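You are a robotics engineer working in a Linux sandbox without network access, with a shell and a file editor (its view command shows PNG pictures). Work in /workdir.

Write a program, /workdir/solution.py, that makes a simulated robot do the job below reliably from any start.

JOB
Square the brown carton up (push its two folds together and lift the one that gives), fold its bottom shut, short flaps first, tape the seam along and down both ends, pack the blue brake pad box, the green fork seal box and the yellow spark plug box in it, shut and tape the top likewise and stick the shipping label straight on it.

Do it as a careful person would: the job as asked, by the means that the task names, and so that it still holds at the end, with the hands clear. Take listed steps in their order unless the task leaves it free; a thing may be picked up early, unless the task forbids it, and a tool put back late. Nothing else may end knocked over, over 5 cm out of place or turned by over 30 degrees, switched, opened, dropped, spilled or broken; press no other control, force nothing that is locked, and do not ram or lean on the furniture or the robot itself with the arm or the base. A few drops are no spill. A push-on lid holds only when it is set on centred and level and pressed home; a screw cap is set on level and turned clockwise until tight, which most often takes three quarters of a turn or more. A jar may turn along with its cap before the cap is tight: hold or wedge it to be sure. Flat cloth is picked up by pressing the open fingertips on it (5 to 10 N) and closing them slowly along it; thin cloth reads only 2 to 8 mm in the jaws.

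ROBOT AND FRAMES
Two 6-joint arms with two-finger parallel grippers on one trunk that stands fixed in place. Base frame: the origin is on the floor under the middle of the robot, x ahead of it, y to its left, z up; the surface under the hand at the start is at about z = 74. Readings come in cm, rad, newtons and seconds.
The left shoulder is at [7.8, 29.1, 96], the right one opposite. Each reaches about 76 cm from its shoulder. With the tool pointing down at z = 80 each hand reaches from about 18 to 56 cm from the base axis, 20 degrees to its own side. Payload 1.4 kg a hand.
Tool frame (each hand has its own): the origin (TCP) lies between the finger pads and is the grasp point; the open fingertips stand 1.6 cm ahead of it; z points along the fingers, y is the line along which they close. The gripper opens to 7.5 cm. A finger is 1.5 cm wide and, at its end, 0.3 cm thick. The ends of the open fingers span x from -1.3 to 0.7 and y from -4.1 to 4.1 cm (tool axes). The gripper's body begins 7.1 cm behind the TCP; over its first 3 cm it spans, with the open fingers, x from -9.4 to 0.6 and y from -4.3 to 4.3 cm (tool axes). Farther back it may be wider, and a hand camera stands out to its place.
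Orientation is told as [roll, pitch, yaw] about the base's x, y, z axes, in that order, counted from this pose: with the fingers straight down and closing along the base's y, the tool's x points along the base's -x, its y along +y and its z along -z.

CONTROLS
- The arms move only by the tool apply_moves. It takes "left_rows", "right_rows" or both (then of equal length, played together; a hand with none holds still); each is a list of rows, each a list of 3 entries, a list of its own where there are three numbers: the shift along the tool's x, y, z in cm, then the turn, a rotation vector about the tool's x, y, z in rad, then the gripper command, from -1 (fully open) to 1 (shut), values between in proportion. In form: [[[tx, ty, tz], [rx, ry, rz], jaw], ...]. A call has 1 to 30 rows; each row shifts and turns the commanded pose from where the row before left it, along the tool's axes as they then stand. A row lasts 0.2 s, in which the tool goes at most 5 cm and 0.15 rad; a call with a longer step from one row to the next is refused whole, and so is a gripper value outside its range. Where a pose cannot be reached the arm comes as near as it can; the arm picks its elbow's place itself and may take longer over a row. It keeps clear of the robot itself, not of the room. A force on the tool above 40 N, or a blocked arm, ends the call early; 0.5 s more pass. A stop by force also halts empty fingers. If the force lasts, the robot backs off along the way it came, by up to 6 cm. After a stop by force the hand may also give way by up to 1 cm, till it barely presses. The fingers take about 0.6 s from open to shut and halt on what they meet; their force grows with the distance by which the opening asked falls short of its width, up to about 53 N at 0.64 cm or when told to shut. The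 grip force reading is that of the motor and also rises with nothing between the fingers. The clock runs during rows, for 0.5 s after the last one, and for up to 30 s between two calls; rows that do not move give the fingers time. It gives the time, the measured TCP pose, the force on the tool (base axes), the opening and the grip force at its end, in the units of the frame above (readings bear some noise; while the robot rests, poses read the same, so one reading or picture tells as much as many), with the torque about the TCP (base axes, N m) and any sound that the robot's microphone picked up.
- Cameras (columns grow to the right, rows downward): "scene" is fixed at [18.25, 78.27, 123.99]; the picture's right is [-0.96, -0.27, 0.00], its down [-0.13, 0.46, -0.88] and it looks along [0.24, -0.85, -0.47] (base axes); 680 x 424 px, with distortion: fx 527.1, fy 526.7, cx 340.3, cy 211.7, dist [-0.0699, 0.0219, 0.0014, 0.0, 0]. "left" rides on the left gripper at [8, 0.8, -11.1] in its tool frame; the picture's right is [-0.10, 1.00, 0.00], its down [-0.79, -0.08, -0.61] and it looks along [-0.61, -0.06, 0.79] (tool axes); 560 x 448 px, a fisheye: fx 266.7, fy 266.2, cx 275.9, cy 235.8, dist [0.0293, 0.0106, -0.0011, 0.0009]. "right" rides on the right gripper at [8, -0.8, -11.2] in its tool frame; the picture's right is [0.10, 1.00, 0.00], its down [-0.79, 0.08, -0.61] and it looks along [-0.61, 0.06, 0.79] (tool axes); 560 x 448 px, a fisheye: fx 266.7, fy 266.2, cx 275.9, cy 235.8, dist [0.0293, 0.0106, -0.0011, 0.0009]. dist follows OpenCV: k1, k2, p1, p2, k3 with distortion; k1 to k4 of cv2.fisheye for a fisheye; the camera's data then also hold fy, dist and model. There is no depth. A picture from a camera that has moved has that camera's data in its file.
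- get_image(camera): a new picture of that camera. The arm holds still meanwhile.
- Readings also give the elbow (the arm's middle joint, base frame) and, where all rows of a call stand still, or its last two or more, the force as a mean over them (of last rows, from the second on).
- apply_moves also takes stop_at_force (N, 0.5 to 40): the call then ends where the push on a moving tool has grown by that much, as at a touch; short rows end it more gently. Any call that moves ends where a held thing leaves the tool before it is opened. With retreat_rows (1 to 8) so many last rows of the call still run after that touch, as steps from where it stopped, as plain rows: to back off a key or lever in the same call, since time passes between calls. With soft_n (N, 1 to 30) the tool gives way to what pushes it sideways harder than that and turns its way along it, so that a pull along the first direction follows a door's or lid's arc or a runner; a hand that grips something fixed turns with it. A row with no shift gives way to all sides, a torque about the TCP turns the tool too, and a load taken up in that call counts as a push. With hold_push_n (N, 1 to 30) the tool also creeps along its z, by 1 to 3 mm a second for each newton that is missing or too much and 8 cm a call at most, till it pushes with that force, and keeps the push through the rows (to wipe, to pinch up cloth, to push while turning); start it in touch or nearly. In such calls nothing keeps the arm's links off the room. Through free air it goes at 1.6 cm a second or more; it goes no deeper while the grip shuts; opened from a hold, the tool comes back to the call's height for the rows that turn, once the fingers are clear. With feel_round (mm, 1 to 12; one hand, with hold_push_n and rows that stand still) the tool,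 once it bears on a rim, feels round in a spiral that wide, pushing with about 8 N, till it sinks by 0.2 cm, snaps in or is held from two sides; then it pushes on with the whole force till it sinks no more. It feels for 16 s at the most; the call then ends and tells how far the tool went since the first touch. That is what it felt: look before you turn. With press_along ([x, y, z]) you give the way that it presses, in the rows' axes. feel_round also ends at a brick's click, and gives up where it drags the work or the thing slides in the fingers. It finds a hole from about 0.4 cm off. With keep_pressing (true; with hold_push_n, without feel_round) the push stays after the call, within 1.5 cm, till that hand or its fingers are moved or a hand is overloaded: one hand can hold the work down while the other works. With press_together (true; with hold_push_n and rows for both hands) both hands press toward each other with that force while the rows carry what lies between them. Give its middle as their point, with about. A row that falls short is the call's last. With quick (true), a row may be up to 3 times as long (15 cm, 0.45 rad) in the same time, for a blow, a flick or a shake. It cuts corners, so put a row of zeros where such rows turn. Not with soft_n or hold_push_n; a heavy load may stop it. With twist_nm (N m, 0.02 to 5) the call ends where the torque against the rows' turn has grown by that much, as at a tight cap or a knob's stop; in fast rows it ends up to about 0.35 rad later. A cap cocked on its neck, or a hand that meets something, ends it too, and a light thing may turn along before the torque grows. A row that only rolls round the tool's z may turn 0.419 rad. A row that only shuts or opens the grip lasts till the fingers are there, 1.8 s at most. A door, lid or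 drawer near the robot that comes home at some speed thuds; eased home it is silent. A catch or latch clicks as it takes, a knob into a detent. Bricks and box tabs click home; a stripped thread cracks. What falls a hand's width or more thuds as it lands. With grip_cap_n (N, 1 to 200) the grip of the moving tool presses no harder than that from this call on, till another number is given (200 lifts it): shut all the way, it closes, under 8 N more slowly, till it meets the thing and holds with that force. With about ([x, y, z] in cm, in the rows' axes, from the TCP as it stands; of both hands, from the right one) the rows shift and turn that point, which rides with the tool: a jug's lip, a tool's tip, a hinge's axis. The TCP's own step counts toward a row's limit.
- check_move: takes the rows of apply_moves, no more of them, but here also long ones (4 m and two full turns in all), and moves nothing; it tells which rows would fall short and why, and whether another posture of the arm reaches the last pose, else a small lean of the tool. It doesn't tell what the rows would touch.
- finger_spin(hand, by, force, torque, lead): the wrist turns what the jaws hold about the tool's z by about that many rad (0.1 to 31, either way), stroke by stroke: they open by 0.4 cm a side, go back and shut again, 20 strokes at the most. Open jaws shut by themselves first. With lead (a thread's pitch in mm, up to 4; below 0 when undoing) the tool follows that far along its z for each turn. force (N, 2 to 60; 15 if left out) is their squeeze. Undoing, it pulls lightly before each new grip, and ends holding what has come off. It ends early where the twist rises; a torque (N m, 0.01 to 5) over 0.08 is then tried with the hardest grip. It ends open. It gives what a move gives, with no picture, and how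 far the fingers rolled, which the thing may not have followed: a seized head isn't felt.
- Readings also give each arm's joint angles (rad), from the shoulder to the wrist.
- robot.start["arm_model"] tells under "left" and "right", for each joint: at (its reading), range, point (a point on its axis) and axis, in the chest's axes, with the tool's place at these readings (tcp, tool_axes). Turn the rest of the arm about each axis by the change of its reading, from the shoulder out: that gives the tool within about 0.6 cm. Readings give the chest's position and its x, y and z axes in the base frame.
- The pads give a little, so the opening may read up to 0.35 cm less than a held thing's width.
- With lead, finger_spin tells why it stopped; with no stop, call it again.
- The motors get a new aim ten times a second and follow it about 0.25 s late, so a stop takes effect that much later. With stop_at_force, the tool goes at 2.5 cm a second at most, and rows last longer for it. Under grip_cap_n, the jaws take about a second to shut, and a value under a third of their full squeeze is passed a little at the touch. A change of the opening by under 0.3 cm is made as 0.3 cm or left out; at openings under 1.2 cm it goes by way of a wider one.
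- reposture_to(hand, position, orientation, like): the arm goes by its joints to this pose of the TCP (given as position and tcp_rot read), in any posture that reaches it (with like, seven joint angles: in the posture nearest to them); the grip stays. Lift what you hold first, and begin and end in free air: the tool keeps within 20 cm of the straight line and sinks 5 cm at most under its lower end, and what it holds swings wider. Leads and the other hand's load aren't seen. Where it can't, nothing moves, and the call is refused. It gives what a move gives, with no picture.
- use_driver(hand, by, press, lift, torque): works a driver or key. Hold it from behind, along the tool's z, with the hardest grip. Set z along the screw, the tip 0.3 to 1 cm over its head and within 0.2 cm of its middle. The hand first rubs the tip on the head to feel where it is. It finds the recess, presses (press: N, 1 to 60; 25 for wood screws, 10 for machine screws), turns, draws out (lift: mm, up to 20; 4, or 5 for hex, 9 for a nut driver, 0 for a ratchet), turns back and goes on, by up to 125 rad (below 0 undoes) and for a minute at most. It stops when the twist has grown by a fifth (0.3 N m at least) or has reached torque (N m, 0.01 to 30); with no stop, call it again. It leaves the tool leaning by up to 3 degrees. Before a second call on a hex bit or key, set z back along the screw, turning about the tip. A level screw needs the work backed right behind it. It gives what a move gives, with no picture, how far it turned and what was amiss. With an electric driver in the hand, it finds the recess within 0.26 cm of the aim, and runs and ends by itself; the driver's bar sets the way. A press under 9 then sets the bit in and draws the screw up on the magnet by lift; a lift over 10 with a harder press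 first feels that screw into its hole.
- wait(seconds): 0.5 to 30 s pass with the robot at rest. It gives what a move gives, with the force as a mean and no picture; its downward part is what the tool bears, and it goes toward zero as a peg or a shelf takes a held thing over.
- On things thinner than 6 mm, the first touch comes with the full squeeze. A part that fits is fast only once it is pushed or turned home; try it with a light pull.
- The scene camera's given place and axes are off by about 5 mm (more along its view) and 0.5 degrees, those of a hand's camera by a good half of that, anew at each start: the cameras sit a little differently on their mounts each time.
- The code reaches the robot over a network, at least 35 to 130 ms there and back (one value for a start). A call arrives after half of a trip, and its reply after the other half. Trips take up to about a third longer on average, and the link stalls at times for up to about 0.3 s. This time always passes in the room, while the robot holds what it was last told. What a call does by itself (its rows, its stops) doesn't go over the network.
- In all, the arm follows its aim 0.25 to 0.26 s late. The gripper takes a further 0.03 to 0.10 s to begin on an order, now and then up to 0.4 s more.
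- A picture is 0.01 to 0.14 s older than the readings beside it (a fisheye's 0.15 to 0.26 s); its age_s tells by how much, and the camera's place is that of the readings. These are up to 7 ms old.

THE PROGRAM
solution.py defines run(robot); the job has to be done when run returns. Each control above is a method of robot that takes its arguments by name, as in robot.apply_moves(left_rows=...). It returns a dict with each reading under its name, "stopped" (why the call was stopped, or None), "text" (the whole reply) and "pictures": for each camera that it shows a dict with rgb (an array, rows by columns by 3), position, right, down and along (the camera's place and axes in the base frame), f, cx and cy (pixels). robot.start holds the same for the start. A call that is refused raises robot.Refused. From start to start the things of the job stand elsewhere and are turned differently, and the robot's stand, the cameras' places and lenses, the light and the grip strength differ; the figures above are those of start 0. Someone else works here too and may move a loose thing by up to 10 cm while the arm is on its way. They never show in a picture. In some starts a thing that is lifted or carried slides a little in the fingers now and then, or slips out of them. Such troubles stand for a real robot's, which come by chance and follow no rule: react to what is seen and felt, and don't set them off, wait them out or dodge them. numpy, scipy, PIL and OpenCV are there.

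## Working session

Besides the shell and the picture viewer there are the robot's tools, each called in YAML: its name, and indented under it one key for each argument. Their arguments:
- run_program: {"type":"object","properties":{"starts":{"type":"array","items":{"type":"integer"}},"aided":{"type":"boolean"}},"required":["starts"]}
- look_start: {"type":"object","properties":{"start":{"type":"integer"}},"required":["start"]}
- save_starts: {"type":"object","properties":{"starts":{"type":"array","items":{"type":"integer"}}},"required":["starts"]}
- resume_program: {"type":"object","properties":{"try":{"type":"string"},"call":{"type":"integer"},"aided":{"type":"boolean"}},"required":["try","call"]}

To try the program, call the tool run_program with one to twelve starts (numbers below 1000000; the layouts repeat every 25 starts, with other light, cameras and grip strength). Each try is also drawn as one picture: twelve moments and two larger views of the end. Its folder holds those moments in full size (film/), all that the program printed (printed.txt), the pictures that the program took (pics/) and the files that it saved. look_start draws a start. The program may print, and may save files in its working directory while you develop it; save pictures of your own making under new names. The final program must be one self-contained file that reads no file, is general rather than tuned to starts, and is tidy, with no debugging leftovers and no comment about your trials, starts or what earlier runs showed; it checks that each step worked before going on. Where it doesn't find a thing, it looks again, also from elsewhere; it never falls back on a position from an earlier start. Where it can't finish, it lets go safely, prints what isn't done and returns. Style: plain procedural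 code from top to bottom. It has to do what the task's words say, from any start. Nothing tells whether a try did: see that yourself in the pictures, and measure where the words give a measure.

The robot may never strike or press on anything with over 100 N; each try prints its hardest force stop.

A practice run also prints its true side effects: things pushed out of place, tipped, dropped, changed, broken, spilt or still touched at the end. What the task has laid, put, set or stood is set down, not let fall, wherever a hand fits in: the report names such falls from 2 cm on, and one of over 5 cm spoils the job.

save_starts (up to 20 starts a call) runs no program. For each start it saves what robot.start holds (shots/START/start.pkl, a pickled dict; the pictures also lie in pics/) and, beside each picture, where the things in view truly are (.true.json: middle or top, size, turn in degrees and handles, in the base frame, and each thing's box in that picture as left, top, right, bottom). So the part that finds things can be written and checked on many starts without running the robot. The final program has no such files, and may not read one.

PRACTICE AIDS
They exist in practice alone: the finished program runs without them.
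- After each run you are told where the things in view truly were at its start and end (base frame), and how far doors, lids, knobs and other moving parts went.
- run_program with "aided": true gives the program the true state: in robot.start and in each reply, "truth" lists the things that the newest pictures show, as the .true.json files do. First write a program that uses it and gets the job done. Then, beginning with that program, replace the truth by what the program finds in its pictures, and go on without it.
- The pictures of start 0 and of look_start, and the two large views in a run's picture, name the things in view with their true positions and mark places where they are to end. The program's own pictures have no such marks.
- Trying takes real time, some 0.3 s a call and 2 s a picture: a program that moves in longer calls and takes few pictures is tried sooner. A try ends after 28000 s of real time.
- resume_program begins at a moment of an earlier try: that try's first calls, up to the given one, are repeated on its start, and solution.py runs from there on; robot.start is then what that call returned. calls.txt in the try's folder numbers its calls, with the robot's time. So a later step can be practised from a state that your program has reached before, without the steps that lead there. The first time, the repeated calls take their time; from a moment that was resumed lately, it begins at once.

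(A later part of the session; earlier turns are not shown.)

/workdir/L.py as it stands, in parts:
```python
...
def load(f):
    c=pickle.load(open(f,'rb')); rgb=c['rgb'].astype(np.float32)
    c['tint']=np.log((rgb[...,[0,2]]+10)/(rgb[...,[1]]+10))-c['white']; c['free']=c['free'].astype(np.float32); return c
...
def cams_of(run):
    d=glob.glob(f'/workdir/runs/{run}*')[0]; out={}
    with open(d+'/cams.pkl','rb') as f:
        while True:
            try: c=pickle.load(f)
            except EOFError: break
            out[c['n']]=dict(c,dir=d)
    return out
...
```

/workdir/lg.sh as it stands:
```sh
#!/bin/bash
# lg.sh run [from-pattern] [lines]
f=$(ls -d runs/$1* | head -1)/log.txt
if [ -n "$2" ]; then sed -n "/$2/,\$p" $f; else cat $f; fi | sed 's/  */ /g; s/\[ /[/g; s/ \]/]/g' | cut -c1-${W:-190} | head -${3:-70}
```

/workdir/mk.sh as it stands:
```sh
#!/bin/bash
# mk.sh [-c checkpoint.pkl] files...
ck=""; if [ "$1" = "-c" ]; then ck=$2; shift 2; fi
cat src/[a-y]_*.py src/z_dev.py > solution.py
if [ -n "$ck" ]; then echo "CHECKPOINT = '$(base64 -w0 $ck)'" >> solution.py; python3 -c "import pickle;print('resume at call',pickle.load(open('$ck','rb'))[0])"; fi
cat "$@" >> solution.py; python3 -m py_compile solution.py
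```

```bash
cd /workdir && for f in runs/104_start*/log.txt runs/105_start3{08,11,12,14}/log.txt; do echo "# $f $(grep -m1 'decide hold' $f)"; grep -m3 -E "^(in|F|a6) " $f | cut -c1-190; done; cat dev/peek.py; sed -n 1,95p src/z_dev.py
```

```text
# runs/104_start302/log.txt decide hold the left fold [ 9.84 19.42 13.7 ] 1.0
in     #113 [52.5, -21.2, 74.2] -89.0 0 lw=2 L[ 48.6 -10.3  74. ] e[ 0.  -0.2 -0.2] F[-3  8  5] g0.0 d2.8/2 R[ 48.9 -48.1  74.5] e[-0.   0.5 -0.1] F[ 4 -8  2] g0.9 d2.7/5
F      #114 [52.5, -21.2, 74.2] -89.0 0 lw=2 L[ 48.6 -10.3  73.9] e[ 0.  -0.2 -0.2] F[-2 13  5] g0.0 d5.6/9 R[ 48.9 -48.1  74.5] e[-0.1  0.6 -0.1] F[-1 -8 -2] g0.8 d6.4/13
a6     #115 [52.4, -21.2, 74.2] -90.0 0 lw=7 L[ 48.6 -10.2  73.9] e[ 0.  -0.1 -0.3] F[-1 18  6] g0.0 d9.5/17 R[ 48.8 -48.1  75.6] e[-0.2  0.5 -0. ] F[  2 -17   0] g0.8 d10.1/22
# runs/104_start304/log.txt decide hold the left fold [18. 33. 15.] 1.0
in     #113 [53.0, -21.9, 74.2] -90.0 0 lw=2 L[ 49.1 -11.5  74. ] e[-0.5 -0.3 -0.3] F[-4  8  4] g0.0 d2.3/2 R[ 49.5 -49.4  74.5] e[ 0.1  0.3 -0.1] F[ 4 -8  0] g0.9 d2.8/5
F      #114 [53.0, -21.9, 74.2] -90.0 0 lw=2 L[ 49.1 -11.5  74. ] e[-0.5 -0.3 -0.3] F[-3 13  6] g0.0 d4.5/7 R[ 49.6 -49.4  74.6] e[ 0.2  0.3 -0.1] F[  1 -11   0] g0.9 d6.6/13
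a6     #115 [52.9, -21.9, 74.2] -90.0 0 lw=7 L[ 49.1 -11.5  73.9] e[-0.5 -0.3 -0.4] F[-1 17  6] g0.0 d8.1/14 R[ 49.5 -49.4  75.9] e[0.1 0.3 0.2] F[  0 -17  -1] g0.9 d10.3/22
# runs/104_start305/log.txt decide hold the left fold [10.45 19.45  3.98] 1.0
in     #114 [43.0, -21.8, 74.2] -90.0 0 lw=2 L[ 41.6 -11.2  74.1] e[ 0.  -0.3 -0.2] F[-3  8  3] g0.0 d2.3/3 R[ 41.1 -49.2  74.4] e[ 0.1  0.1 -0.1] F[ 2 -8  0] g1.0 d2.8/5
F      #115 [43.0, -21.8, 74.2] -90.0 0 lw=2 L[ 41.6 -11.1  74. ] e[ 0.  -0.2 -0.2] F[-1 14  6] g0.0 d5.8/10 R[ 41.2 -49.2  74.3] e[ 0.1  0.1 -0.2] F[  3 -13  -2] g1.0 d6.5/14
a6     #116 [42.9, -21.8, 74.2] -90.0 0 lw=8 L[ 41.6 -11.   73.9] e[ 0.  -0.1 -0.3] F[-1 20  6] g0.0 d10.1/19 R[ 41.1 -49.1  75.8] e[-0.   0.1  0.2] F[  0 -19  -1] g0.9 d10.1/24
# runs/104_start306/log.txt decide hold the left fold [16.92 31.15 15.2 ] 1.0
in     #117 [53.0, -27.1, 74.2] -90.0 0 lw=2 L[ 49.7 -16.8  74.1] e[-0.4 -0.7 -0.2] F[-6  8  4] g0.0 d2.5/2 R[ 49.4 -54.8  74.8] e[ 0.  -0.1 -0. ] F[ 2 -8  2] g1.0 d3.6/7
F      #118 [53.0, -27.1, 74.2] -90.0 0 lw=2 L[ 49.6 -16.7  74.1] e[-0.4 -0.6 -0.2] F[-4 14  5] g0.0 d4.7/7 R[ 49.4 -54.7  74.7] e[ 0.  -0.  -0.1] F[  0 -13  -1] g0.9 d7.3/16
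a6     #119 [52.9, -27.0, 74.2] -90.0 0 lw=7 L[ 49.5 -16.6  74. ] e[-0.5 -0.5 -0.3] F[-5 19  6] g0.0 d8.4/15 R[ 49.3 -54.6  76. ] e[-0.   0.   0.1] F[  0 -19  -1] g0.9 d11.0/26
# runs/104_start310/log.txt decide hold the left fold [14.94 31.79 14.62] 1.0
in     #116 [47.6, -21.9, 74.2] -90.0 0 lw=2 L[ 44.8 -11.3  74.1] e[-0.1 -0.  -0.2] F[-3  8  6] g0.0 d2.6/2 R[ 44.6 -49.2  74.4] e[ 0.1  0.6 -0.1] F[ 3 -8  2] g0.9 d2.6/5
F      #117 [47.6, -21.9, 74.2] -90.0 0 lw=2 L[ 44.9 -11.3  74.1] e[-0.1  0.  -0.2] F[-3 15  6] g0.0 d4.8/7 R[ 44.6 -49.2  74.4] e[-0.   0.6 -0.2] F[  2 -12  -1] g0.9 d6.3/13
a6     #118 [47.5, -21.9, 74.2] -90.0 0 lw=7 L[ 44.9 -11.2  74. ] e[-0.   0.1 -0.3] F[-2 20  6] g0.0 d8.3/14 R[ 44.3 -49.1  75.6] e[-0.3  0.6  0. ] F[  1 -18   0] g0.8 d9.9/23
# runs/104_start317/log.txt decide hold the left fold [18. 33. 15.] 1.0
in     #116 [48.1, -26.5, 74.2] -91.0 0 lw=2 L[ 44.9 -16.   74. ] e[-0.3 -0.  -0.3] F[-4  8  6] g0.0 d2.4/2 R[ 44.8 -53.8  74.5] e[-0.1  0.6 -0.1] F[ 4 -9  1] g0.9 d2.5/4
F      #117 [48.1, -26.5, 74.2] -91.0 0 lw=2 L[ 44.9 -15.9  74. ] e[-0.3  0.  -0.3] F[-2 13  7] g0.0 d4.6/7 R[ 44.8 -53.8  74.4] e[-0.1  0.6 -0.2] F[  0 -10   0] g0.9 d6.3/13
a6     #118 [48.1, -26.5, 74.2] -91.0 0 lw=8 L[ 44.8 -15.9  73.9] e[-0.4  0.  -0.4] F[-4 21  5] g0.0 d8.3/15 R[ 44.8 -53.7  75.9] e[-0.1  0.6  0.3] F[  1 -17  -2] g0.8 d9.9/23
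# runs/105_start308/log.txt decide hold the left fold [14.94 31.79 14.62] 1.0
in     #115 [47.3, -21.4, 74.2] -90.0 0 lw=2 L[ 45.  -10.4  74.3] e[-0.2 -0.1 -0. ] F[-3  8  5] g0.0 d2.4/2 R[ 44.7 -48.6  74.6] e[-0.1  0.3 -0.2] F[ 1 -7  0] g0.9 d3.3/6
F      #116 [47.3, -21.4, 74.2] -90.0 0 lw=2 L[ 45.  -10.4  74.2] e[-0.2 -0.1 -0.1] F[-4 14  7] g0.0 d4.3/6 R[ 44.7 -48.6  74.6] e[-0.1  0.3 -0.2] F[  1 -13  -2] g0.9 d6.9/15
a6     #117 [47.2, -21.4, 74.2] -91.0 0 lw=8 L[ 45.  -10.4  74.2] e[-0.2 -0.1 -0.1] F[-2 19  5] g0.0 d7.6/13 R[ 44.6 -48.6  76. ] e[-0.3  0.3  0.1] F[  1 -18  -1] g0.8 d10.6/25
# runs/105_start311/log.txt decide hold the left fold [20.59 29.7  15.36] 1.0
in     #116 [43.1, -21.5, 74.2] -91.0 0 lw=2 L[ 41.4 -10.1  74.2] e[-0.3  0.  -0.2] F[-2  7  5] g0.0 d1.9/2 R[ 41.4 -48.2  74.5] e[-0.1  0.4 -0. ] F[ 1 -7  1] g0.9 d2.4/4
F      #117 [43.1, -21.5, 74.2] -91.0 0 lw=2 L[ 41.5 -10.   74.1] e[-0.2  0.1 -0.2] F[-2 13  7] g0.0 d4.5/8 R[ 41.5 -48.2  74.4] e[ 0.1  0.4 -0. ] F[  0 -11  -1] g0.9 d6.0/13
a6     #118 [43.1, -21.5, 74.2] -91.0 0 lw=7 L[41.4 -9.9 74. ] e[-0.3  0.2 -0.3] F[-3 18  6] g0.0 d8.4/16 R[ 41.5 -48.1  75.9] e[0.1 0.4 0.4] F[  1 -19   0] g0.8 d9.6/23
# runs/105_start312/log.txt decide hold the left fold [29.21 26.36 14.35] 1.0
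in     #119 [47.9, -6.8, 74.2] -90.0 0 lw=2 L[45.   4.  74.5] e[-0.5 -0.3  0.1] F[-1  5  1] g0.0 d1.6/3 R[ 45.  -33.7  74.4] e[-0.1  0.5 -0.2] F[ 2 -7  1] g0.9 d2.3/4
F      #120 [47.9, -6.8, 74.2] -90.0 0 lw=2 L[44.9  4.1 74.5] e[-0.6 -0.3  0.1] F[-2 10  2] g0.0 d4.6/9 R[ 44.9 -33.7  74.4] e[-0.2  0.5 -0.2] F[  2 -11   0] g0.9 d5.5/12
a6     #121 [47.8, -6.8, 74.2] -90.0 0 lw=7 L[44.9  4.1 74.5] e[-0.6 -0.2  0. ] F[-1 17  2] g0.0 d7.9/16 R[ 44.6 -33.5  75.5] e[-0.6  0.5 -0.1] F[  0 -15  -1] g0.8 d8.7/19
# runs/105_start314/log.txt decide hold the left fold [18. 33. 15.] 1.0
in     #110 [52.4, -20.7, 74.2] -93.0 0 lw=2 L[49.8 -9.2 74.1] e[-0.4 -0.3 -0.2] F[-4  7  4] g0.0 d2.5/3 R[ 48.1 -47.1  74.8] e[-0.1  0.3 -0. ] F[ 2 -7  1] g1.0 d3.2/6
F      #111 [52.4, -20.7, 74.2] -93.0 0 lw=2 L[49.8 -9.2 74.1] e[-0.4 -0.3 -0.2] F[ 0 11  6] g0.0 d4.6/6 R[ 48.1 -47.1  74.7] e[-0.1  0.3 -0.1] F[  0 -11   1] g0.9 d6.7/14
a6     #112 [52.3, -20.7, 74.2] -94.0 0 lw=6 L[49.7 -9.2 74. ] e[-0.4 -0.3 -0.3] F[-2 19  5] g0.0 d7.8/13 R[ 48.  -47.   75.9] e[-0.1  0.3  0. ] F[ -1 -17  -1] g0.9 d10.4/23

def run(robot):
    restore(robot)
    for h in HANDS: resync(h)
    for k, t in truth().items():
        if 'flap' in k or 'wall' in k or k == 'brown carton': log(k, {a: b for a, b in t.items() if a not in ('name', 'box')})
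    for n in ('scene', 'left', 'right'): shot(n, n)
    log(S.last['text'][:900])


# ---- development helpers
import pickle, base64
np.set_printoptions(precision=2, suppress=True, linewidth=190)


def log(*a):
    with open('log.txt', 'a') as f:
        print(*a, file=f)


class Counter:
    def __init__(s, robot, n=0):
        s.r, s.n, s.start, s.Refused = robot, n, robot.start, robot.Refused
    def __getattr__(s, k):
        f = getattr(s.r, k)
        def g(*a, **kw):
            s.n += 1
            return f(*a, **kw)
        return g


def trail(h):
    return '%.1f/%.0f' % (norm(S.cmd[h][0] - reading(h)[0]), norm(turn_of(S.cmd[h][1].T @ reading(h)[1])))


def log_reply():
    t = [l for l in S.last['text'].split('\n') if not re.match(r'(left_|right_|time|chest|truth|left joints allow|right joints allow)', l) and l.strip()]
    t = [l for l in t if not l.startswith('stops so far')]
    if t or S.last['stopped']:
        log('   !!', getattr(S.robot, 'n', ''), [trail(h) for h in HANDS], ' | '.join(t)[:220])


def truth(reply=None):
    return {t["name"].replace('brown carton ', ''): t for t in (reply or S.last).get("truth", [])}


def th(tag, hands=HANDS, point=TIP):
    T = truth()
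    c = T.get('brown carton') or dict(centre=0, yaw=0, tilt=0)
    ab = lambda k: ''.join(w[0] for w in k.split())[:2]
    log(f'{tag:7s}#{getattr(S.robot, "n", "")}', c['centre'], c['yaw'], c['tilt'], ' '.join(f"{ab(k)}={t['now']:.0f}" for k, t in sorted(T.items(), key=lambda k: k[0].split()[::-1]) if 'now' in t and abs(t['now']) > 0.6 and k not in ('back wall',) and not (k == 'right wall' and 'left wall' in T)),
        *[f"{h[0].upper()}{where(h, point).round(1)} e{(where(h, point) - S.aim[h][0] - S.aim[h][1] @ point).round(1)} F{np.round(S.last[h + '_contact_force']).astype(int)} g{opening(h):.1f} d{trail(h)}" for h in hands])
    return (T.get('left wall') or T.get('right wall') or {}).get('now')


def checkpoint(name, **extra):
    st = {k: v for k, v in vars(S).items() if not k.startswith('__') and k not in ('robot', 'last')}
    pickle.dump((S.robot.n, st, extra), open(f'ck_{name}.pkl', 'wb'))
    log('checkpoint', name, 'call', S.robot.n)


def restore(robot):
    n, st, extra = pickle.loads(base64.b64decode(CHECKPOINT))
    for k, v in st.items():
        setattr(S, k, v)
    S.robot, S.last = Counter(robot, n), robot.start
    return extra


def shot(name, tag):
    cam = look(name)
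    pickle.dump({k: v for k, v in cam.items() if k not in ('tint',)} | {'free': cam['free'].astype(np.uint8), 'hand': {h: pose(h) for h in HANDS}, 'white': S.white.get(name), 'truth': truth()}, open(f'p_{tag}.pkl', 'wb'))
    cv2.imwrite(f'p_{tag}.png', cam['rgb'][:, :, ::-1])
    return cam


def keep(cam, tag):
    pickle.dump({k: v for k, v in cam.items() if k not in ('tint',)} | {'free': cam['free'].astype(np.uint8), 'hand': {h: pose(h) for h in HANDS}, 'white': S.white.get(cam['name']), 'truth': truth(), 'cal': dict(S.cal)}, open(f'p_{tag}.pkl', 'wb'))
    cv2.imwrite(f'p_{tag}.png', cam['rgb'][:, :, ::-1])


def dev_carton(place, shape):
    T = truth(); B = panels(place, *shape)
    walls = np.array([t['centre'] for k, t in T.items() if re.fullmatch(r'\w+ wall|brown carton', k)])
    if not len(walls): return ()
    mine = np.array([b[0] for b in B[::3]]); d = cdist(walls, mine)
    return 'err', (mine[d.argmin(1)] - walls).mean(0), 'spread %.2f' % np.std(mine[d.argmin(1)] - walls, axis=0).max(), 'sq', (T.get('left wall') or T.get('right wall') or {}).get('now')


_look = look
def look(name):
    cam = _look(name)
    meta = {k: v for k, v in cam.items() if k not in ('tint', 'rgb', 'free')} | dict(
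        free=np.packbits(cam['free'] > 0.5), png=cv2.imencode('.png', cam['rgb'], [cv2.IMWRITE_PNG_COMPRESSION, 1])[1], white=S.white.get(name), truth=truth(), hand={h: pose(h) for h in HANDS}, n=getattr(S.robot, 'n', 0),
        state={k: getattr(S, k) for k in ('cal', 'room', 'spot', 'place', 'shape', 'thing', 'grip')}, gaps={h: opening(h) for h in HANDS})
    with open('cams.pkl', 'ab') as f:
        pickle.dump(meta, f)
    return cam


def lab(tag, hands=HANDS):
    log(f'{tag:7s}#{S.robot.n}', *[f"{h[0].upper()}{where(h).round(1)} e{miss(h).round(1)} F{np.round(S.last[h + '_contact_force']).astype(int)} g{opening(h):.1f}" for h in hands],
        *[f"{t['centre']} yaw {t['yaw']} tilt {t['tilt']} {t['foot_top_z']}" for k, t in truth().items() if k == 'shipping label'], truth().get('brown carton', {}).get('centre'))
```

```bash
cd /workdir && ./mk.sh -c runs/105_start307/ck_ready.pkl dev/peek.py; grep -n "feeder" src/*.py | cut -c1-260; python3 - <<'EOF'
import pickle, numpy as np
np.set_printoptions(precision=2, suppress=True)
for s in (307,315):
    n, st, _ = pickle.load(open(f'/workdir/runs/105_start{s}/ck_ready.pkl','rb'))
    for b in st['room']['feeder']: print(s, b[0], np.degrees(np.arctan2(b[1][1,0], b[1][0,0])).round(), b[2])
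EOF
```

```text
resume at call 95
src/d_find.py:81:    """x, y and heading of the label on its dark feeder (away from the end that overhangs), or None."""
src/d_find.py:117:    fields, hiding, views = [cardboard(cam) for cam in cams], [b for name in ("feeder", "gun") for b in S.room.get(name, [])], []
src/e_carton.py:145:    """x, y and heading of the carton at a place or to its right, clear of the tray and the feeder."""
src/e_carton.py:146:    things = S.room["tray"] + S.room["feeder"]
src/h_pack.py:14:    S.spot["label"], S.room["feeder"] = x, carried(upright(*x, 0), [block((-3.5, 8.6), (-6, 6), (TABLE, LABEL_HIGH))])
src/h_pack.py:18:    """Find the tray and the label's feeder round a place."""
src/i_label.py:15:    raise Trouble("the label was not found on its feeder")
src/i_label.py:24:    """Pinch the label's overhanging end with the left hand and peel it up off its feeder."""
307 [66.01  3.98 77.75] -18.0 [6.05 6.   3.75]
315 [64.08 10.02 77.75] -20.0 [6.05 6.   3.75]
```

resume_program:
  try: "runs/105_start307"
  call: 116
  aided: true

```text
start 307: the program ran to its end; ended at 201 s after 3 calls; force stops 0; side effects: pc carton back is still touched; pc label is still touched; picture: runs/106_start307/film.png
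truly, at the start (base frame, cm): brown carton middle [53.0, -17.0, 74.2], turned -90.0 degrees; blue brake pad box middle [45.7, 26.5, 75.8], turned 6.0 degrees; brown carton inside top [48.5, -17.0, 81.8], turned -90.0 degrees; green fork seal box middle [46.9, 11.7, 75.7], turned 5.0 degrees; yellow spark plug box middle [46.8, 19.1, 75.7], turned 7.0 degrees; shipping label middle [63.1, 6.1, 81.5], turned -107.0 degrees; orange spares tray middle [46.4, 19.1, 74.7], turned -84.0 degrees; brown carton left bottom flap middle [44.5, -13.5, 74.8], turned to 0.0 degrees (shut 90.0, open 0.0); brown carton front bottom flap middle [44.1, -17.0, 74.2], turned to 0.0 degrees (shut 90.0, open 0.0); brown carton left wall middle [53.0, -13.5, 74.8], turned to 2.0 degrees (shut 90.0, open 0.0); brown carton back bottom flap middle [44.1, -32.0, 75.1], turned to 0.0 degrees (shut 90.0, open 0.0); brown carton right bottom flap middle [44.5, -35.5, 74.4], turned to -0.0 degrees (shut 90.0, open 0.0); brown carton back wall middle [53.0, -32.0, 75.1], turned to 178.0 degrees (shut 90.0, open 0.0); label feeder middle [65.6, 5.3, 77.7], turned -107.0 degrees; brown carton left top flap middle [61.5, -13.5, 74.8], turned to 0.0 degrees (shut 90.0, open 0.0); brown carton right wall middle [53.0, -35.5, 74.4], turned to 2.0 degrees (shut 90.0, open 0.0)
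truly, at the end (base frame, cm): brown carton middle [53.3, -16.2, 74.2], turned -92.0 degrees; blue brake pad box middle [45.7, 26.5, 75.8], turned 6.0 degrees; brown carton inside top [48.9, -16.0, 81.8], turned -92.0 degrees; green fork seal box middle [46.9, 11.7, 75.7], turned 5.0 degrees; yellow spark plug box middle [46.8, 19.1, 75.7], turned 7.0 degrees; shipping label middle [63.1, 6.1, 81.5], turned -107.0 degrees; brown carton left wall middle [53.4, -12.6, 74.8], turned to 2.0 degrees (shut 90.0, open 0.0); brown carton left bottom flap middle [44.9, -12.4, 74.8], turned to 0.0 degrees (shut 90.0, open 0.0); brown carton right wall middle [52.8, -34.7, 74.4], turned to 2.0 degrees (shut 90.0, open 0.0); brown carton right bottom flap middle [44.4, -34.4, 74.4], turned to -0.0 degrees (shut 90.0, open 0.0); brown carton back wall middle [52.9, -31.1, 75.1], turned to 178.0 degrees (shut 90.0, open 0.0); brown carton front bottom flap middle [44.5, -15.9, 74.2], turned to 0.0 degrees (shut 90.0, open 0.0); brown carton back bottom flap middle [44.1, -30.9, 75.1], turned to 0.0 degrees (shut 90.0, open 0.0); brown carton left top flap middle [61.9, -12.9, 74.8], turned to 0.0 degrees (shut 90.0, open 0.0); brown carton back top flap middle [61.8, -31.4, 75.1], turned to 0.0 degrees (shut 90.0, open 0.0); label feeder middle [65.6, 5.3, 77.7], turned -107.0 degrees
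truly, parts that move: brown carton left bottom flap turns from 90 (shut) to 0 (open) degrees: 0 at the start, 0 to 0 on the way, 0 at the end; brown carton front bottom flap turns from 90 (shut) to 0 (open) degrees: 0 at the start, 0 to 0 on the way, 0 at the end; brown carton left wall turns from 90 (shut) to 0 (open) degrees: 2 at the start, 2 to 2 on the way, 2 at the end; brown carton back bottom flap turns from 90 (shut) to 0 (open) degrees: 0 at the start, 0 to 0 on the way, 0 at the end; brown carton right bottom flap turns from 90 (shut) to 0 (open) degrees: -0 at the start, -0 to -0 on the way, -0 at the end; brown carton back wall turns from 90 (shut) to 0 (open) degrees: 178 at the start, 178 to 178 on the way, 178 at the end; brown carton left top flap turns from 90 (shut) to 0 (open) degrees: 0 at the start, 0 to 0 on the way, 0 at the end; brown carton right wall turns from 90 (shut) to 0 (open) degrees: 2 at the start, 2 to 2 on the way, 2 at the end
```

```bash
cd /workdir && cat src/h_pack.py; for s in 308 311; do echo "#### $s"; grep -A22 "checkpoint upright" runs/105_start$s/log.txt | cut -c1-200; done
```

```text
# ---------------------------------------------------------------- packing

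# The hand just fits the carton, so each box is gripped off its middle and has its own place on the floor.
# Grip: the tool's pitch, and how far the box's middle is ahead of the fingertips.
# Place: of the fingertips across and along the carton and over its floor, and the hand's lean.
GRIPS = {"blue": (3, 3.5), "green": (-12, -2.7), "yellow": (-5, 1.5)}
PLACES = {"blue": (3.0, -1.2, 2.2, 13), "green": (2.8, 1.9, 2.7, 14), "yellow": (-2.1, 0.2, 2.4, 3)}
FLOOR = TABLE + 0.8


def note_label(x):
    S.spot["label"], S.room["feeder"] = x, carried(upright(*x, 0), [block((-3.5, 8.6), (-6, 6), (TABLE, LABEL_HIGH))])


def seek_supplies(x, y):
    """Find the tray and the label's feeder round a place."""
    tray = label = None
    for how in ((14, 32, 20), (10, 34, 50), (18, 30, -10)):
        cams = [watch("left", corners(block((x - 16, x + 20), (y - 14, y + 14), (TABLE, TABLE + 4))), *how)]
        tray = tray or find_tray(cams, around(x, y, 30))
        label = find_label(cams, around(x + 12, y, 26)) if label is None else label
        if tray is not None and label is not None:
            S.room["tray"], S.room["boxes"] = [tray], [(tray[0] + EZ, tray[1], tray[2] + (-1.5, -1.5, 1))]
            return note_label(label)
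    raise Trouble("the tray and the label were not both found")


def footing(x):
    """The axes of a box at x, y and heading, on the tray or on the bench."""
    return upright(*x, TRAY_FLOOR if clearance(vec(*x[:2], TRAY_FLOOR)[None], S.room["tray"])[0] < 0 else TABLE)


def note_box(name, x, size):
    S.spot[name], S.size[name], S.room[name] = x, size, [(*shifted(footing(x), size[2] / 2 * EZ), size / 2)]


def seek_box(name):
    """Look for a box where it should lie, then farther afield. Its neighbours are noted too."""
    x, y = S.spot.get(name, S.room["tray"][0][0])[:2]
    near = "left" if y > -8 else "right"
    for hand, reach, turned in ((near, 10, 0), (other(near), 16, 0), (near, 22, 30), (near, 22, -30)):
        travel(other(hand), PARK[other(hand)])
        cam = watch(hand, corners(block((x - reach, x + reach), (y - reach, y + reach), (TABLE, TABLE))), 10, 15 + reach / 2, turned)
        found = {each: find_box(cam, each, around(x, y, reach + 14)) for each in list(BOXES)[list(BOXES).index(name):]}
        for each, spot in found.items():
            if spot is not None:
                note_box(each, *spot)
        if found[name] is not None:
            return S.room.pop("boxes", None)
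    raise Trouble(f"the {name} box was not found")


def holding(x, grip, up=0.0):
    return at(within(footing(x), -grip[1], 0, 1.2 + up), tool(x[2], grip[0]), TIP)


def box_gap(name):
    return min(OPEN, S.size[name][1] + 2.2)


def facing(hand, name, x, grip):
    """How freely a hand grips a box at x, y and heading from its better end, and the heading for that."""
    blocks, ends = surroundings(name, "tray"), (vec(*x), x + vec(0, 0, 180))
    return max(((min(ease(hand, holding(x, grip, up), blocks, box_gap(name)) for up in (0, 5)), x) for x in ends), key=lambda end: end[0])


def take_box(hand, name, grip):
    was = facing(hand, name, S.spot[name], grip)[1]
    make_room(hand, holding(was, grip, 5), holding(was, grip))
    approach(hand, holding(was, grip, 5), box_gap(name))
    find = lambda cam: find_box(cam, name, around(*was[:2], 12), footing(was)[0][2])
    x, size = find(look(hand)) or find(watch(hand, corners(*S.room[name]), 14, 13, 20)) or (None, None)
    if x is None or size[1] != S.size[name][1] or norm(x[:2] - was[:2]) > 2 or abs(wrap(x[2] - was[2], 180)) > 15:
        raise Trouble(f"the {name} box has moved")
    x[2] = was[2] + wrap(x[2] - was[2], 180); log('again', x - was)
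    note_box(name, x, size)
    travel(hand, holding(x, grip, 5), box_gap(name))
    for up in (size[2] - 0.4, 0):
        move(v=0.8, **{hand: holding(x, grip, up)})
        if miss(hand)[2] > 0.9:
            raise Trouble(f"a finger has come down on the {name} box")
        settle(hand)
    if not shut(hand, 30, size[1] - 0.6, size[1] + 0.4):
        raise Trouble(f"the {name} box is not between the fingers")
    (p, R), S.grip = holding(x, grip), grip
    points = (filled([corners(*S.room.pop(name))], 1.5) - p) @ R
    carry(hand, name, points, (BOXES[name][2], points.mean(0)))
    move(v=1, **{hand: holding(x, grip, 5)}); th('box', [hand]); log(*[(k, t['centre'], t.get('yaw'), t.get('tilt')) for k, t in truth().items() if name in k])
    settle(hand)


def stopover(hand, name, grip):
    """Where a hand can set a box down so that the right hand can take it for packing, and how freely."""
    size, things = S.size[name], [b for each, blocks in S.room.items() if each not in ("table", "tray", name) for b in blocks]
    edge, (tray, axes, half) = corners(*S.room["table"])[:, 0].min(), S.room["tray"][0]
    blocks = surroundings("tray", name)

    def judge(x):
        points = within(footing(x), 0, 0, 0.5) + np.array([(a, b, 0) for a in (-1, -0.3, 0.3, 1) for b in (-1, 1)]) * size / 2 @ footing(x)[1].T
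        out = (np.abs((points - tray) @ axes) - half)[:, :2].max(1)
        yield max(out.min() - 1, -out.max() - 1) / 1.2
        yield (points[:, 0].min() - edge - 4) / 2
        yield (clearance(points, things).min() - 1) / 1.5
        yield min(ease(hand, holding(x, grip, up), blocks, box_gap(name), touching=True) for up in (0.5, 5)) + 0.3
        yield facing("right", name, x, GRIPS[name])[0]

    seeds = [vec(*tray[:2], 0) + offset for offset in ((-2, -7, -20), (-4, -18, -20), (-8, -16, -70))]
    seeds += [vec(*S.place[0][:2], 0) + offset for offset in ((-2, -26, -20), (-8, -20, -50)) if hand == "right"]
    return max((choose(judge, seed, (5, 5, 25), 300, 0.05) for seed in seeds), key=lambda found: found[1])


def hand_on(hand, name):
    x, worst = stopover(hand, name, S.grip); log('hand on', x, worst)
    if worst < -0.2:
        raise Trouble(f"there is no room to set the {name} box down")
    make_room(hand, holding(x, S.grip, 4))
    approach(hand, holding(x, S.grip, 4))
    move(v=0.5, **{hand: holding(x, S.grip)}, push={hand: -1.5 * EZ}); th('put', [hand])
    carry(hand, None)
    note_box(name, x, S.size[name])
    stay(hand, n=4, push={hand: np.zeros(3)}, gap={hand: box_gap(name)})
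    move(v=1.5, **{hand: holding(x, S.grip, 5)})


def stowing(name, high):
    """The right hand's pose with its fingertips this high over the carton's floor, on the way to a box's place."""
    across, along, _, lean = PLACES[name]
    across, lean = (np.interp(high, (5, 10), ends) for ends in ((across, 1.8), (lean, 13)))
    return world(at(vec(across, along, FLOOR + high - S.place[0][2]), rot(EY, -lean) @ tool(-90, GRIPS[name][0]), TIP))


def is_packed(name):
    """Does the carton's floor show the box's colour?"""
    floor = np.array([world((vec(a, b, -2), np.eye(3)))[0] for a in np.arange(-6.5, 7, 0.5) for b in np.arange(-10, 10.5, 0.5)])
    for back, turned in ((1, 0), (7, -60)):
        cam = watch("right", floor[::40], back, 30, turned)
        log("packed", name, [round(float(sample(paint(cam, n), project(cam, floor)).sum() / 4), 1) for n in BOXES])
        if sample(paint(cam, name), project(cam, floor)).sum() > 16:
            return True
    return False


def stow(name):
    """Lower the box into the carton and let go of it just over the floor."""
    make_room("right", stowing(name, 21))
    approach("right", stowing(name, 21))
    confirm(2.5)
    move(v=1, right=stowing(name, 20))
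    settle("right")
    for top, low in ((20, 9), (9, 5), (5, PLACES[name][2])):
        play(dict(right=[stowing(name, high) for high in np.linspace(top, low, 12)[1:]])); th('in%d' % low, ['right'])
        if norm(miss("right")) > 1.5:
            play(dict(right=[stowing(name, high) for high in np.linspace(low, 21, 16)[1:]]))
            raise Trouble("the hand does not go into the carton")
        settle("right", rounds=1)
    log(*[(k, t['centre'], t.get('yaw'), t.get('tilt')) for k, t in truth().items() if name in k])
    carry("right", None)
    stay("right", n=5, gap=dict(right=opening("right") + 0.7))
    play(dict(right=[stowing(name, high) for high in np.linspace(PLACES[name][2], 21, 20)[1:]])); th('out', ['right'])


def pack(name):
    """Put a box in the carton; where the right hand cannot take it as it lies, it is first set down elsewhere."""
    if not any(S.thing.values()):
        to_work()
        if name in S.spot and norm(S.spot[name][:2] - S.place[0][:2]) < 16 and is_packed(name):
            return
        seek_box(name)
        if facing("right", name, S.spot[name], GRIPS[name])[0] < 0.4:
            ways = {hand: choose(lambda p: [facing(hand, name, S.spot[name], (p[0], 0))[0]], (22,), (10,), 40) for hand in HANDS}
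            grips = {hand: ((pitch, 0), free) for hand, ((pitch,), free) in ways.items()}
            hand = max(HANDS[::-1], key=lambda hand: grips[hand][1] if grips[hand][1] < 0 else min(0.75, grips[hand][1], stopover(hand, name, grips[hand][0])[1])); log('ways', hand, grips)
            take_box(hand, name, grips[hand][0])
    for hand in HANDS:
        if S.thing[hand] and (hand, S.grip) != ("right", GRIPS[name]):
            hand_on(hand, name)
    if not S.thing["right"]:
        take_box("right", name, GRIPS[name])
    stow(name)
    S.spot[name] = vec(*S.place[0][:2], 0)
    if not is_packed(name):
        raise Trouble(f"the {name} box is not in the carton")

#### 308
checkpoint upright call 493
== pack blue
carton [ 0.03  0.01  0.04 88.48] [0.91 0.93 0.96] [0.99 0.98 0.98] err [-0.31 -0.21  0.07] spread 0.08 sq 87.4
decide pinch a flap [41.18 -6.75] 1.0
decide pinch a flap [27.83  2.8 ] 1.0
carton [-0.13 -0.05 -0.63 86.14] [0.9  0.57 0.88] [0.99 0.97 0.98] err [-0.45 -0.26  0.07] spread 0.14 sq 87.4
pinch  #517 [51.8, -18.1, 79.3] -89.0 90 bb=90 lb=92 rb=90 ft=1 lw=87 L[ 36.  -14.1  89.3] e[-0. -0.  0.] F[ 2 -3  0] g0.3 d1.3/2 R[ 47.9 -29.7  88.8] e[-0.   0.   0.1] F[2 0 0] g0.3 d1.2/2
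over   #518 [52.2, -18.0, 79.5] -57.0 89 bb=90 lb=92 rb=90 bt=-1 ft=1 rt=-1 lw=87 L[ 36.5 -22.9  89.8] e[-0.  -0.  -0.2] F[0 2 0] g0.3 d1.4/2 R[ 55.  -29.9  89.1] e[-0.4  0.2 -0.2] F[0 1 1] g0.3 d1.1/
set    #521 [52.1, -17.9, 79.8] -56.0 89 bb=90 lb=92 rb=90 bt=-1 ft=1 rt=-1 lw=87 L[ 36.6 -22.8  90. ] e[0. 0. 0.] F[ 2  0 -4] g0.3 d2.3/3 R[ 55.  -29.9  89.2] e[-0.4  0.1 -0.1] F[3 1 1] g0.3 d2.2/5
down   #522 [52.5, -18.2, 79.4] -56.0 90 bb=90 lb=92 rb=90 bt=-1 ft=1 rt=-1 lw=87 L[ 36.8 -23.1  89.5] e[ 0.3 -0.2  0.2] F[ 3 -2  0] g0.3 d0.9/2 R[ 55.3 -30.   89. ] e[-0.1  0.   0.4] F[1 1 2] g0.3 d1
free   #524 [52.7, -18.4, 79.2] -56.0 90 bb=90 lb=92 rb=90 ft=1 rt=-1 lw=87 L[ 36.6 -23.   93.9] e[ 0.  -0.2  0.5] F[-2  5 -2] g3.0 d0.8/1 R[ 55.9 -30.6  92.7] e[ 0.5 -0.5  0. ] F[ 0  1 -2] g3.0 d1.6/
carton [ 0.22 -0.14 -0.53 87.65] [0.98 0.5  0.79] [0.98 0.98 0.98] err [-0.33 -0.19  0.07] spread 0.06 sq 87.4
blue [ 42.02   1.34 190.46] 5.0 [0.88, 0.51] 1.0
green [ 39.53  15.9  189.47] 5.6 [0.75, 0.46] 0.95
yellow [ 40.11   8.55 192.11] 2.6 [0.79, 0.79] 1.0
blue [ 39.51   0.91 191.58] 2.8 [0.3, 0.32] 0.14
blue [39.35 -1.26 48.16] 2.8 [0.23, 0.28] 0.06
TROUBLE the blue box has moved
== pack blue
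carton [  3.65  11.86 -13.    86.87] [0.42 0.27 0.26] [0.86 0.94 0.72] err [-1.93 -2.03 -0.  ] spread 3.27 sq 87.4
carton [ 4.92 13.23 57.97 86.3 ] [0.55 0.44 0.16] [0.85 0.96 0.94] err [-0.66 -0.67 -0.  ] spread 1.18 sq 87.4
decide pinch a flap [66.28 -5.41] 0.6
decide pinch a flap [93.62  7.65] -1.38
#### 311
checkpoint upright call 501
== pack blue
carton [-0.05  0.04 -0.59 88.62] [0.91 0.64 0.91] [0.99 0.96 0.98] err [0.37 0.24 0.07] spread 0.05 sq 88.0
decide pinch a flap [41.18 -6.86] 1.0
decide pinch a flap [29.15  2.88] 1.0
carton [ 0.06  0.04 -0.35 87.16] [0.93 0.65 0.69] [0.99 0.96 0.97] err [0.43 0.28 0.07] spread 0.11 sq 88.0
pinch  #527 [51.2, -20.5, 79.3] -88.0 90 bb=90 lb=92 rb=91 ft=1 rt=1 lw=88 L[ 36.  -15.8  89.3] e[ 0.  -0.1  0. ] F[-2  1  1] g0.3 d0.7/1 R[ 48.1 -31.6  88.9] e[-0.1 -0.1  0.2] F[1 1 0] g0.3 d1.2/1
over   #528 [51.5, -18.7, 79.2] -57.0 89 bb=90 lb=92 rb=91 bt=-2 ft=1 rt=-1 lw=88 L[ 36.2 -22.7  89.6] e[-0.3  0.1 -0.4] F[0 2 0] g0.3 d1.3/2 R[ 54.9 -30.   89. ] e[-0.6 -0.  -0.4] F[-2  1  1] g0.3 d1
set    #531 [51.8, -18.5, 79.8] -56.0 89 bb=90 lb=92 rb=91 ft=1 lw=88 L[ 36.5 -22.8  90. ] e[0.1 0.  0. ] F[ 0  1 -2] g0.3 d1.8/3 R[ 55.4 -29.9  89.4] e[-0.1  0.1 -0. ] F[-1  0 -2] g0.3 d2.7/5
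down   #532 [51.8, -18.7, 79.2] -56.0 90 bb=90 lb=92 rb=91 ft=1 lw=88 L[ 36.5 -22.9  89.4] e[ 0.  -0.2  0.1] F[ 3 -5  2] g0.3 d0.3/2 R[ 55.3 -30.1  88.9] e[-0.2 -0.1  0.2] F[0 0 2] g0.3 d0.8/2
free   #534 [51.8, -18.8, 79.2] -56.0 90 bb=90 lb=92 rb=91 ft=1 lw=88 L[ 36.4 -22.8  92.7] e[-0.1 -0.1 -0.6] F[-1  3 -1] g3.0 d0.3/2 R[ 55.9 -30.3  92.9] e[ 0.3 -0.3  0.3] F[ 0  0 -2] g3.0 d1.6/1
carton [ 0.07  0.03 -0.5  88.12] [0.94 0.55 0.89] [0.99 0.97 0.99] err [0.47 0.3  0.07] spread 0.05 sq 88.0
blue [34.95 12.76  5.35] 5.0 [0.83, 0.48] 0.99
green [33.27 -0.82  2.32] 5.6 [0.4, 0.28] 0.85
yellow [36.    5.43  5.93] 2.6 [0.6, 0.6] 0.95
ways right {'left': ((np.float64(22.0), 0), 1.0), 'right': ((np.float64(22.0), 0), 1.0)}
blue [34.8  12.87  5.68] 5.0 [0.77, 0.44] 0.98
again [-0.15  0.11  0.33]
box    #560 [51.8, -18.8, 79.2] -56.0 90 bb=90 fb=90 lb=92 ft=1 lw=88 R[34.8 12.8 80.4] e[ 0.1 -0.1 -0.2] F[ 0  0 -4] g5.0 d2.9/3
('blue brake pad box', [34.9, 12.7, 80.9], 5.0, 0)
hand on [35.55 -1.41 -0.56] 1.0
put    #566 [51.8, -18.8, 79.2] -56.0 90 bb=90 fb=90 lb=92 ft=1 lw=88 R[35.4 -1.5 77.9] e[-0.2 -0.1  2.3] F[-3 -3 14] g5.0 d3.0/1
blue [38.54 -0.75  2.22] 5.0 [0.35, 0.32] 0.59
```

```bash
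cd /workdir && cat cv.py | head -40; python3 cv.py 105_start308 | tail -22 | cut -c1-200; ./lg.sh 105_start311 | grep -A14 "^put " | cut -c1-200 | head -20
```

```text
exec(open('/workdir/L.py').read())
import sys
C=cams_of(sys.argv[1]); print([(k,c['name']) for k,c in C.items()])
ims=[cv2.resize(full(C[int(k)])['rgb'][:,:,::-1],(560,448)) for k in sys.argv[2:]]
while len(ims)%3: ims.append(0*ims[0])
if ims: cv2.imwrite('/workdir/v/a.png',np.vstack([np.hstack(ims[i:i+3]) for i in range(0,len(ims),3)]))
[(2, 'scene'), (5, 'left'), (8, 'left'), (11, 'left'), (14, 'left'), (17, 'left'), (20, 'left'), (23, 'left'), (26, 'left'), (29, 'left'), (33, 'left'), (37, 'right'), (40, 'right'), (44, 'right'), (4
put #91 [43.0, -22.0, 74.2] -90.0 0 lw=2 R[32.6 -72.2 75.3] e[-0.2 0.3 -0.1] F[1 0 4] g2.2 d1.6/1
gun [50.81 -66.18 27.3] 0.69 0.75
checkpoint ready call 96
== square_up <itertools.cycle object at 0x7fd4a13dd600>
carton [0.21 0.17 -0.02 1.4] [0.96 0.91 0.98] [0.99 0.99 0.99] err [0.58 0.37 -0.09] spread 0.07 sq 2.0
decide hold the left fold [20.59 29.7 15.36] 1.0
decide slide the carton [20.59 29.7 15.36] 1.0
decide lift the right fold [12.12 -1.96] 0.77
decide bend the walls [28. 50.] 1.0
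carton [-0.2 0.02 -0.58 1.59] [1. 0.84 1.] [0.98 0.97 0.99] err [0.38 0.4 -0.07] spread 0.06 sq 2.0
in #116 [43.1, -21.5, 74.2] -91.0 0 lw=2 L[41.4 -10.1 74.2] e[-0.3 0. -0.2] F[-2 7 5] g0.0 d1.9/2 R[41.4 -48.2 74.5] e[-0.1 0.4 -0.] F[1 -7 1] g0.9 d2.4/4
F #117 [43.1, -21.5, 74.2] -91.0 0 lw=2 L[41.5 -10. 74.1] e[-0.2 0.1 -0.2] F[-2 13 7] g0.0 d4.5/8 R[41.5 -48.2 74.4] e[0.1 0.4 -0.] F[0 -11 -1] g0.9 d6.0/13
a6 #118 [43.1, -21.5, 74.2] -91.0 0 lw=7 L[41.4 -9.9 74.] e[-0.3 0.2 -0.3] F[-3 18 6] g0.0 d8.4/16 R[41.5 -48.1 75.9] e[0.1 0.4 0.4] F[1 -19 0] g0.8 d9.6/23
a10 #119 [43.0, -21.5, 74.2] -91.0 0 lw=13 L[41.4 -9.9 74.] e[-0.2 0.2 -0.3] F[-2 22 6] g0.0 d10.4/20 R[41.3 -47.9 77.3] e[-0.1 0.5 0.7] F[1 -20 1] g0.8 d10.8/26
a26 #120 [43.0, -21.5, 74.2] -91.0 0 lw=32 L[41.5 -9.9 74.1] e[-0.2 0.1 -0.3] F[-2 18 6] g0.0 d6.9/13 R[41.2 -45.9 81.9] e[-0.3 1.1 1.3] F[2 -16 6] g0.9 d6.7/16
```

View /workdir/runs/105_start308/film.png

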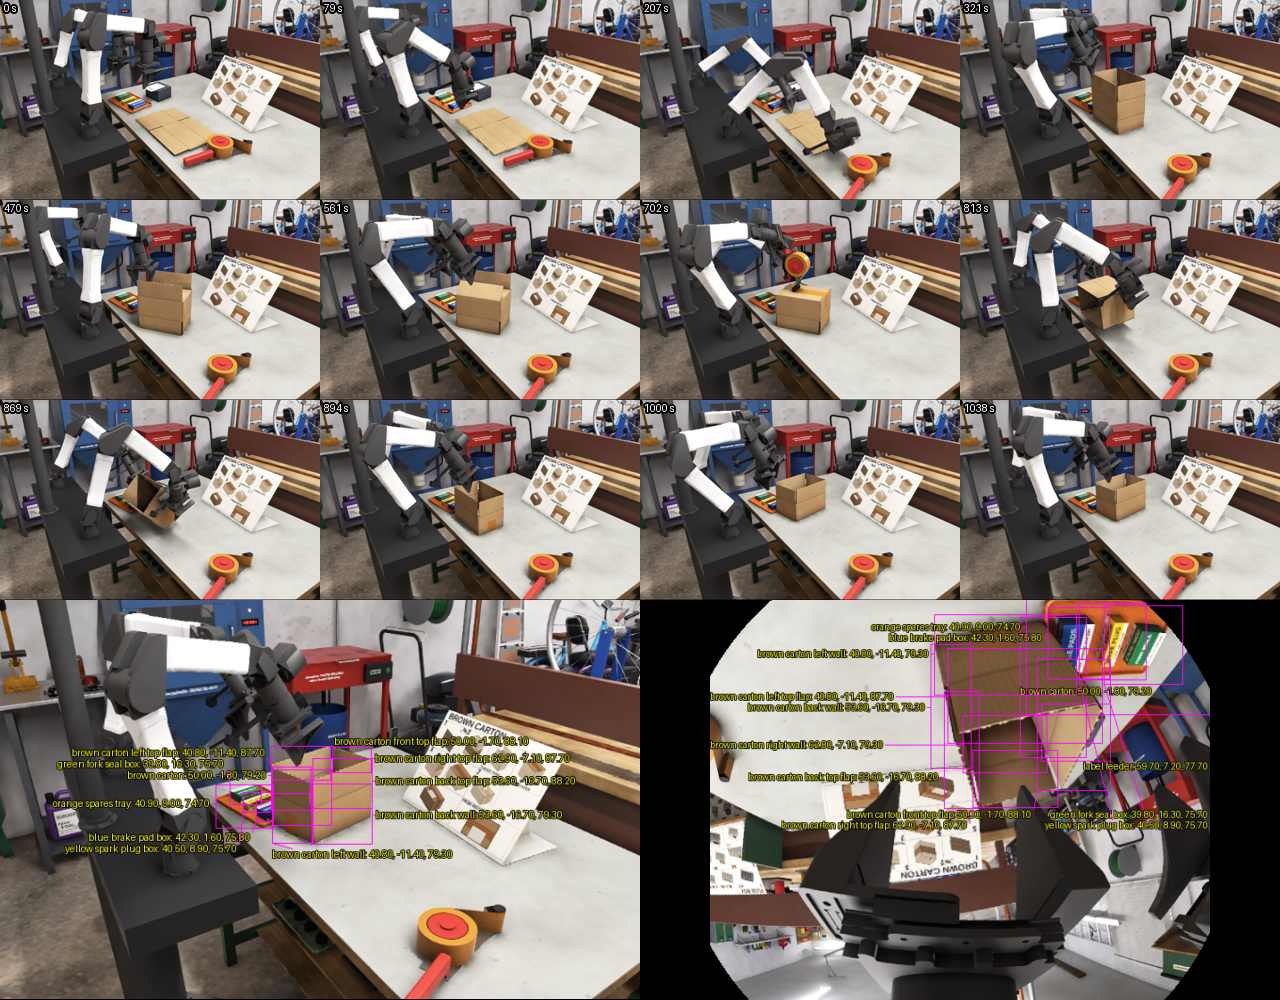

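```bash
cd /workdir && cat L.py | head -30; python3 - <<'EOF'
exec(open('/workdir/L.py').read())
C=cams_of('105_start308')
for k,c in C.items():
    if 524<k<565:
        t=c['truth'].get('brown carton',{})
        print(k,c['name'],t.get('centre'),t.get('yaw'),{h:c['hand'][h][0].round(0).tolist() for h in c['hand']})
EOF
sed -n 530,552p runs/105_start308/calls.txt | cut -c1-150
```

```text
import glob, json
for _f in sorted(glob.glob('/workdir/src/*.py')): exec(compile(open(_f).read(), _f, 'exec'))
def log(*a): print(*a)
def load(f):
    c=pickle.load(open(f,'rb')); rgb=c['rgb'].astype(np.float32)
    c['tint']=np.log((rgb[...,[0,2]]+10)/(rgb[...,[1]]+10))-c['white']; c['free']=c['free'].astype(np.float32); return c
def draw(c,blocks,col=(0,255,0),im=None,k=2):
    if im is None: im=cv2.resize(c['rgb'][:,:,::-1],None,fx=k,fy=k,interpolation=cv2.INTER_CUBIC)
    P,T=edge_points(blocks,edge_samples(blocks,0.4))
    i,px,n=outline(c,blocks,P,T)
    for p in px: cv2.circle(im,tuple(np.round((p+0.5)*k-0.5).astype(int)),1,col,-1)
    return im
def cams_of(run):
    d=glob.glob(f'/workdir/runs/{run}*')[0]; out={}
    with open(d+'/cams.pkl','rb') as f:
        while True:
            try: c=pickle.load(f)
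            except EOFError: break
            out[c['n']]=dict(c,dir=d)
    return out
def full(c):
    import os
    c=dict(c); rgb=cv2.imdecode(c['png'],1); c['rgb']=rgb; rgb=rgb.astype(np.float32)
    c['tint']=np.log((rgb[...,[0,2]]+10)/(rgb[...,[1]]+10))-c['white']; c['free']=np.unpackbits(c['free']).reshape(rgb.shape[:2]).astype(np.float32)
    for k,v in c['state'].items(): setattr(S,k,v)
    return c
528 scene [52.7, -18.4, 79.2] -56.0 {'left': [41.0, -10.0, 98.0], 'right': [35.0, -27.0, 98.0]}
529 left [52.7, -18.4, 79.2] -56.0 {'left': [41.0, -10.0, 98.0], 'right': [35.0, -27.0, 98.0]}
530 right [52.7, -18.4, 79.2] -56.0 {'left': [41.0, -10.0, 98.0], 'right': [35.0, -27.0, 98.0]}
534 left [52.7, -18.4, 79.2] -56.0 {'left': [41.0, 14.0, 83.0], 'right': [27.0, -44.0, 100.0]}
540 right [51.1, -1.3, 79.7] 7.0 {'left': [27.0, 36.0, 100.0], 'right': [39.0, 2.0, 84.0]}
543 right [50.9, -1.3, 79.8] 13.0 {'left': [27.0, 36.0, 100.0], 'right': [41.0, -1.0, 85.0]}
551 scene [50.0, -1.8, 79.2] 11.0 {'left': [26.0, -2.0, 100.0], 'right': [34.0, -27.0, 98.0]}
552 left [50.0, -1.8, 79.2] 11.0 {'left': [26.0, -2.0, 100.0], 'right': [34.0, -27.0, 98.0]}
553 right [50.0, -1.8, 79.2] 11.0 {'left': [26.0, -2.0, 100.0], 'right': [34.0, -27.0, 98.0]}
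557 scene [50.0, -1.8, 79.2] 11.0 {'left': [31.0, -11.0, 103.0], 'right': [26.0, -27.0, 102.0]}
558 left [50.0, -1.8, 79.2] 11.0 {'left': [31.0, -11.0, 103.0], 'right': [26.0, -27.0, 102.0]}
559 right [50.0, -1.8, 79.2] 11.0 {'left': [31.0, -11.0, 103.0], 'right': [26.0, -27.0, 102.0]}
530 944.1 s get_image
531 947.9 s apply_moves
532 950.8 s apply_moves
533 951.6 s apply_moves
534 951.7 s get_image
535 956.9 s apply_moves
536 963.0 s apply_moves
537 964.0 s apply_moves
538 965.0 s apply_moves
539 966.0 s apply_moves
540 966.2 s get_image
541 970.2 s apply_moves
542 971.0 s apply_moves
543 971.1 s get_image
544 972.9 s apply_moves
545 974.7 s apply_moves
546 976.1 s apply_moves
547 977.7 s apply_moves
548 983.5 s apply_moves
549 988.3 s apply_moves
550 989.1 s apply_moves
551 989.2 s get_image
552 989.4 s get_image
```

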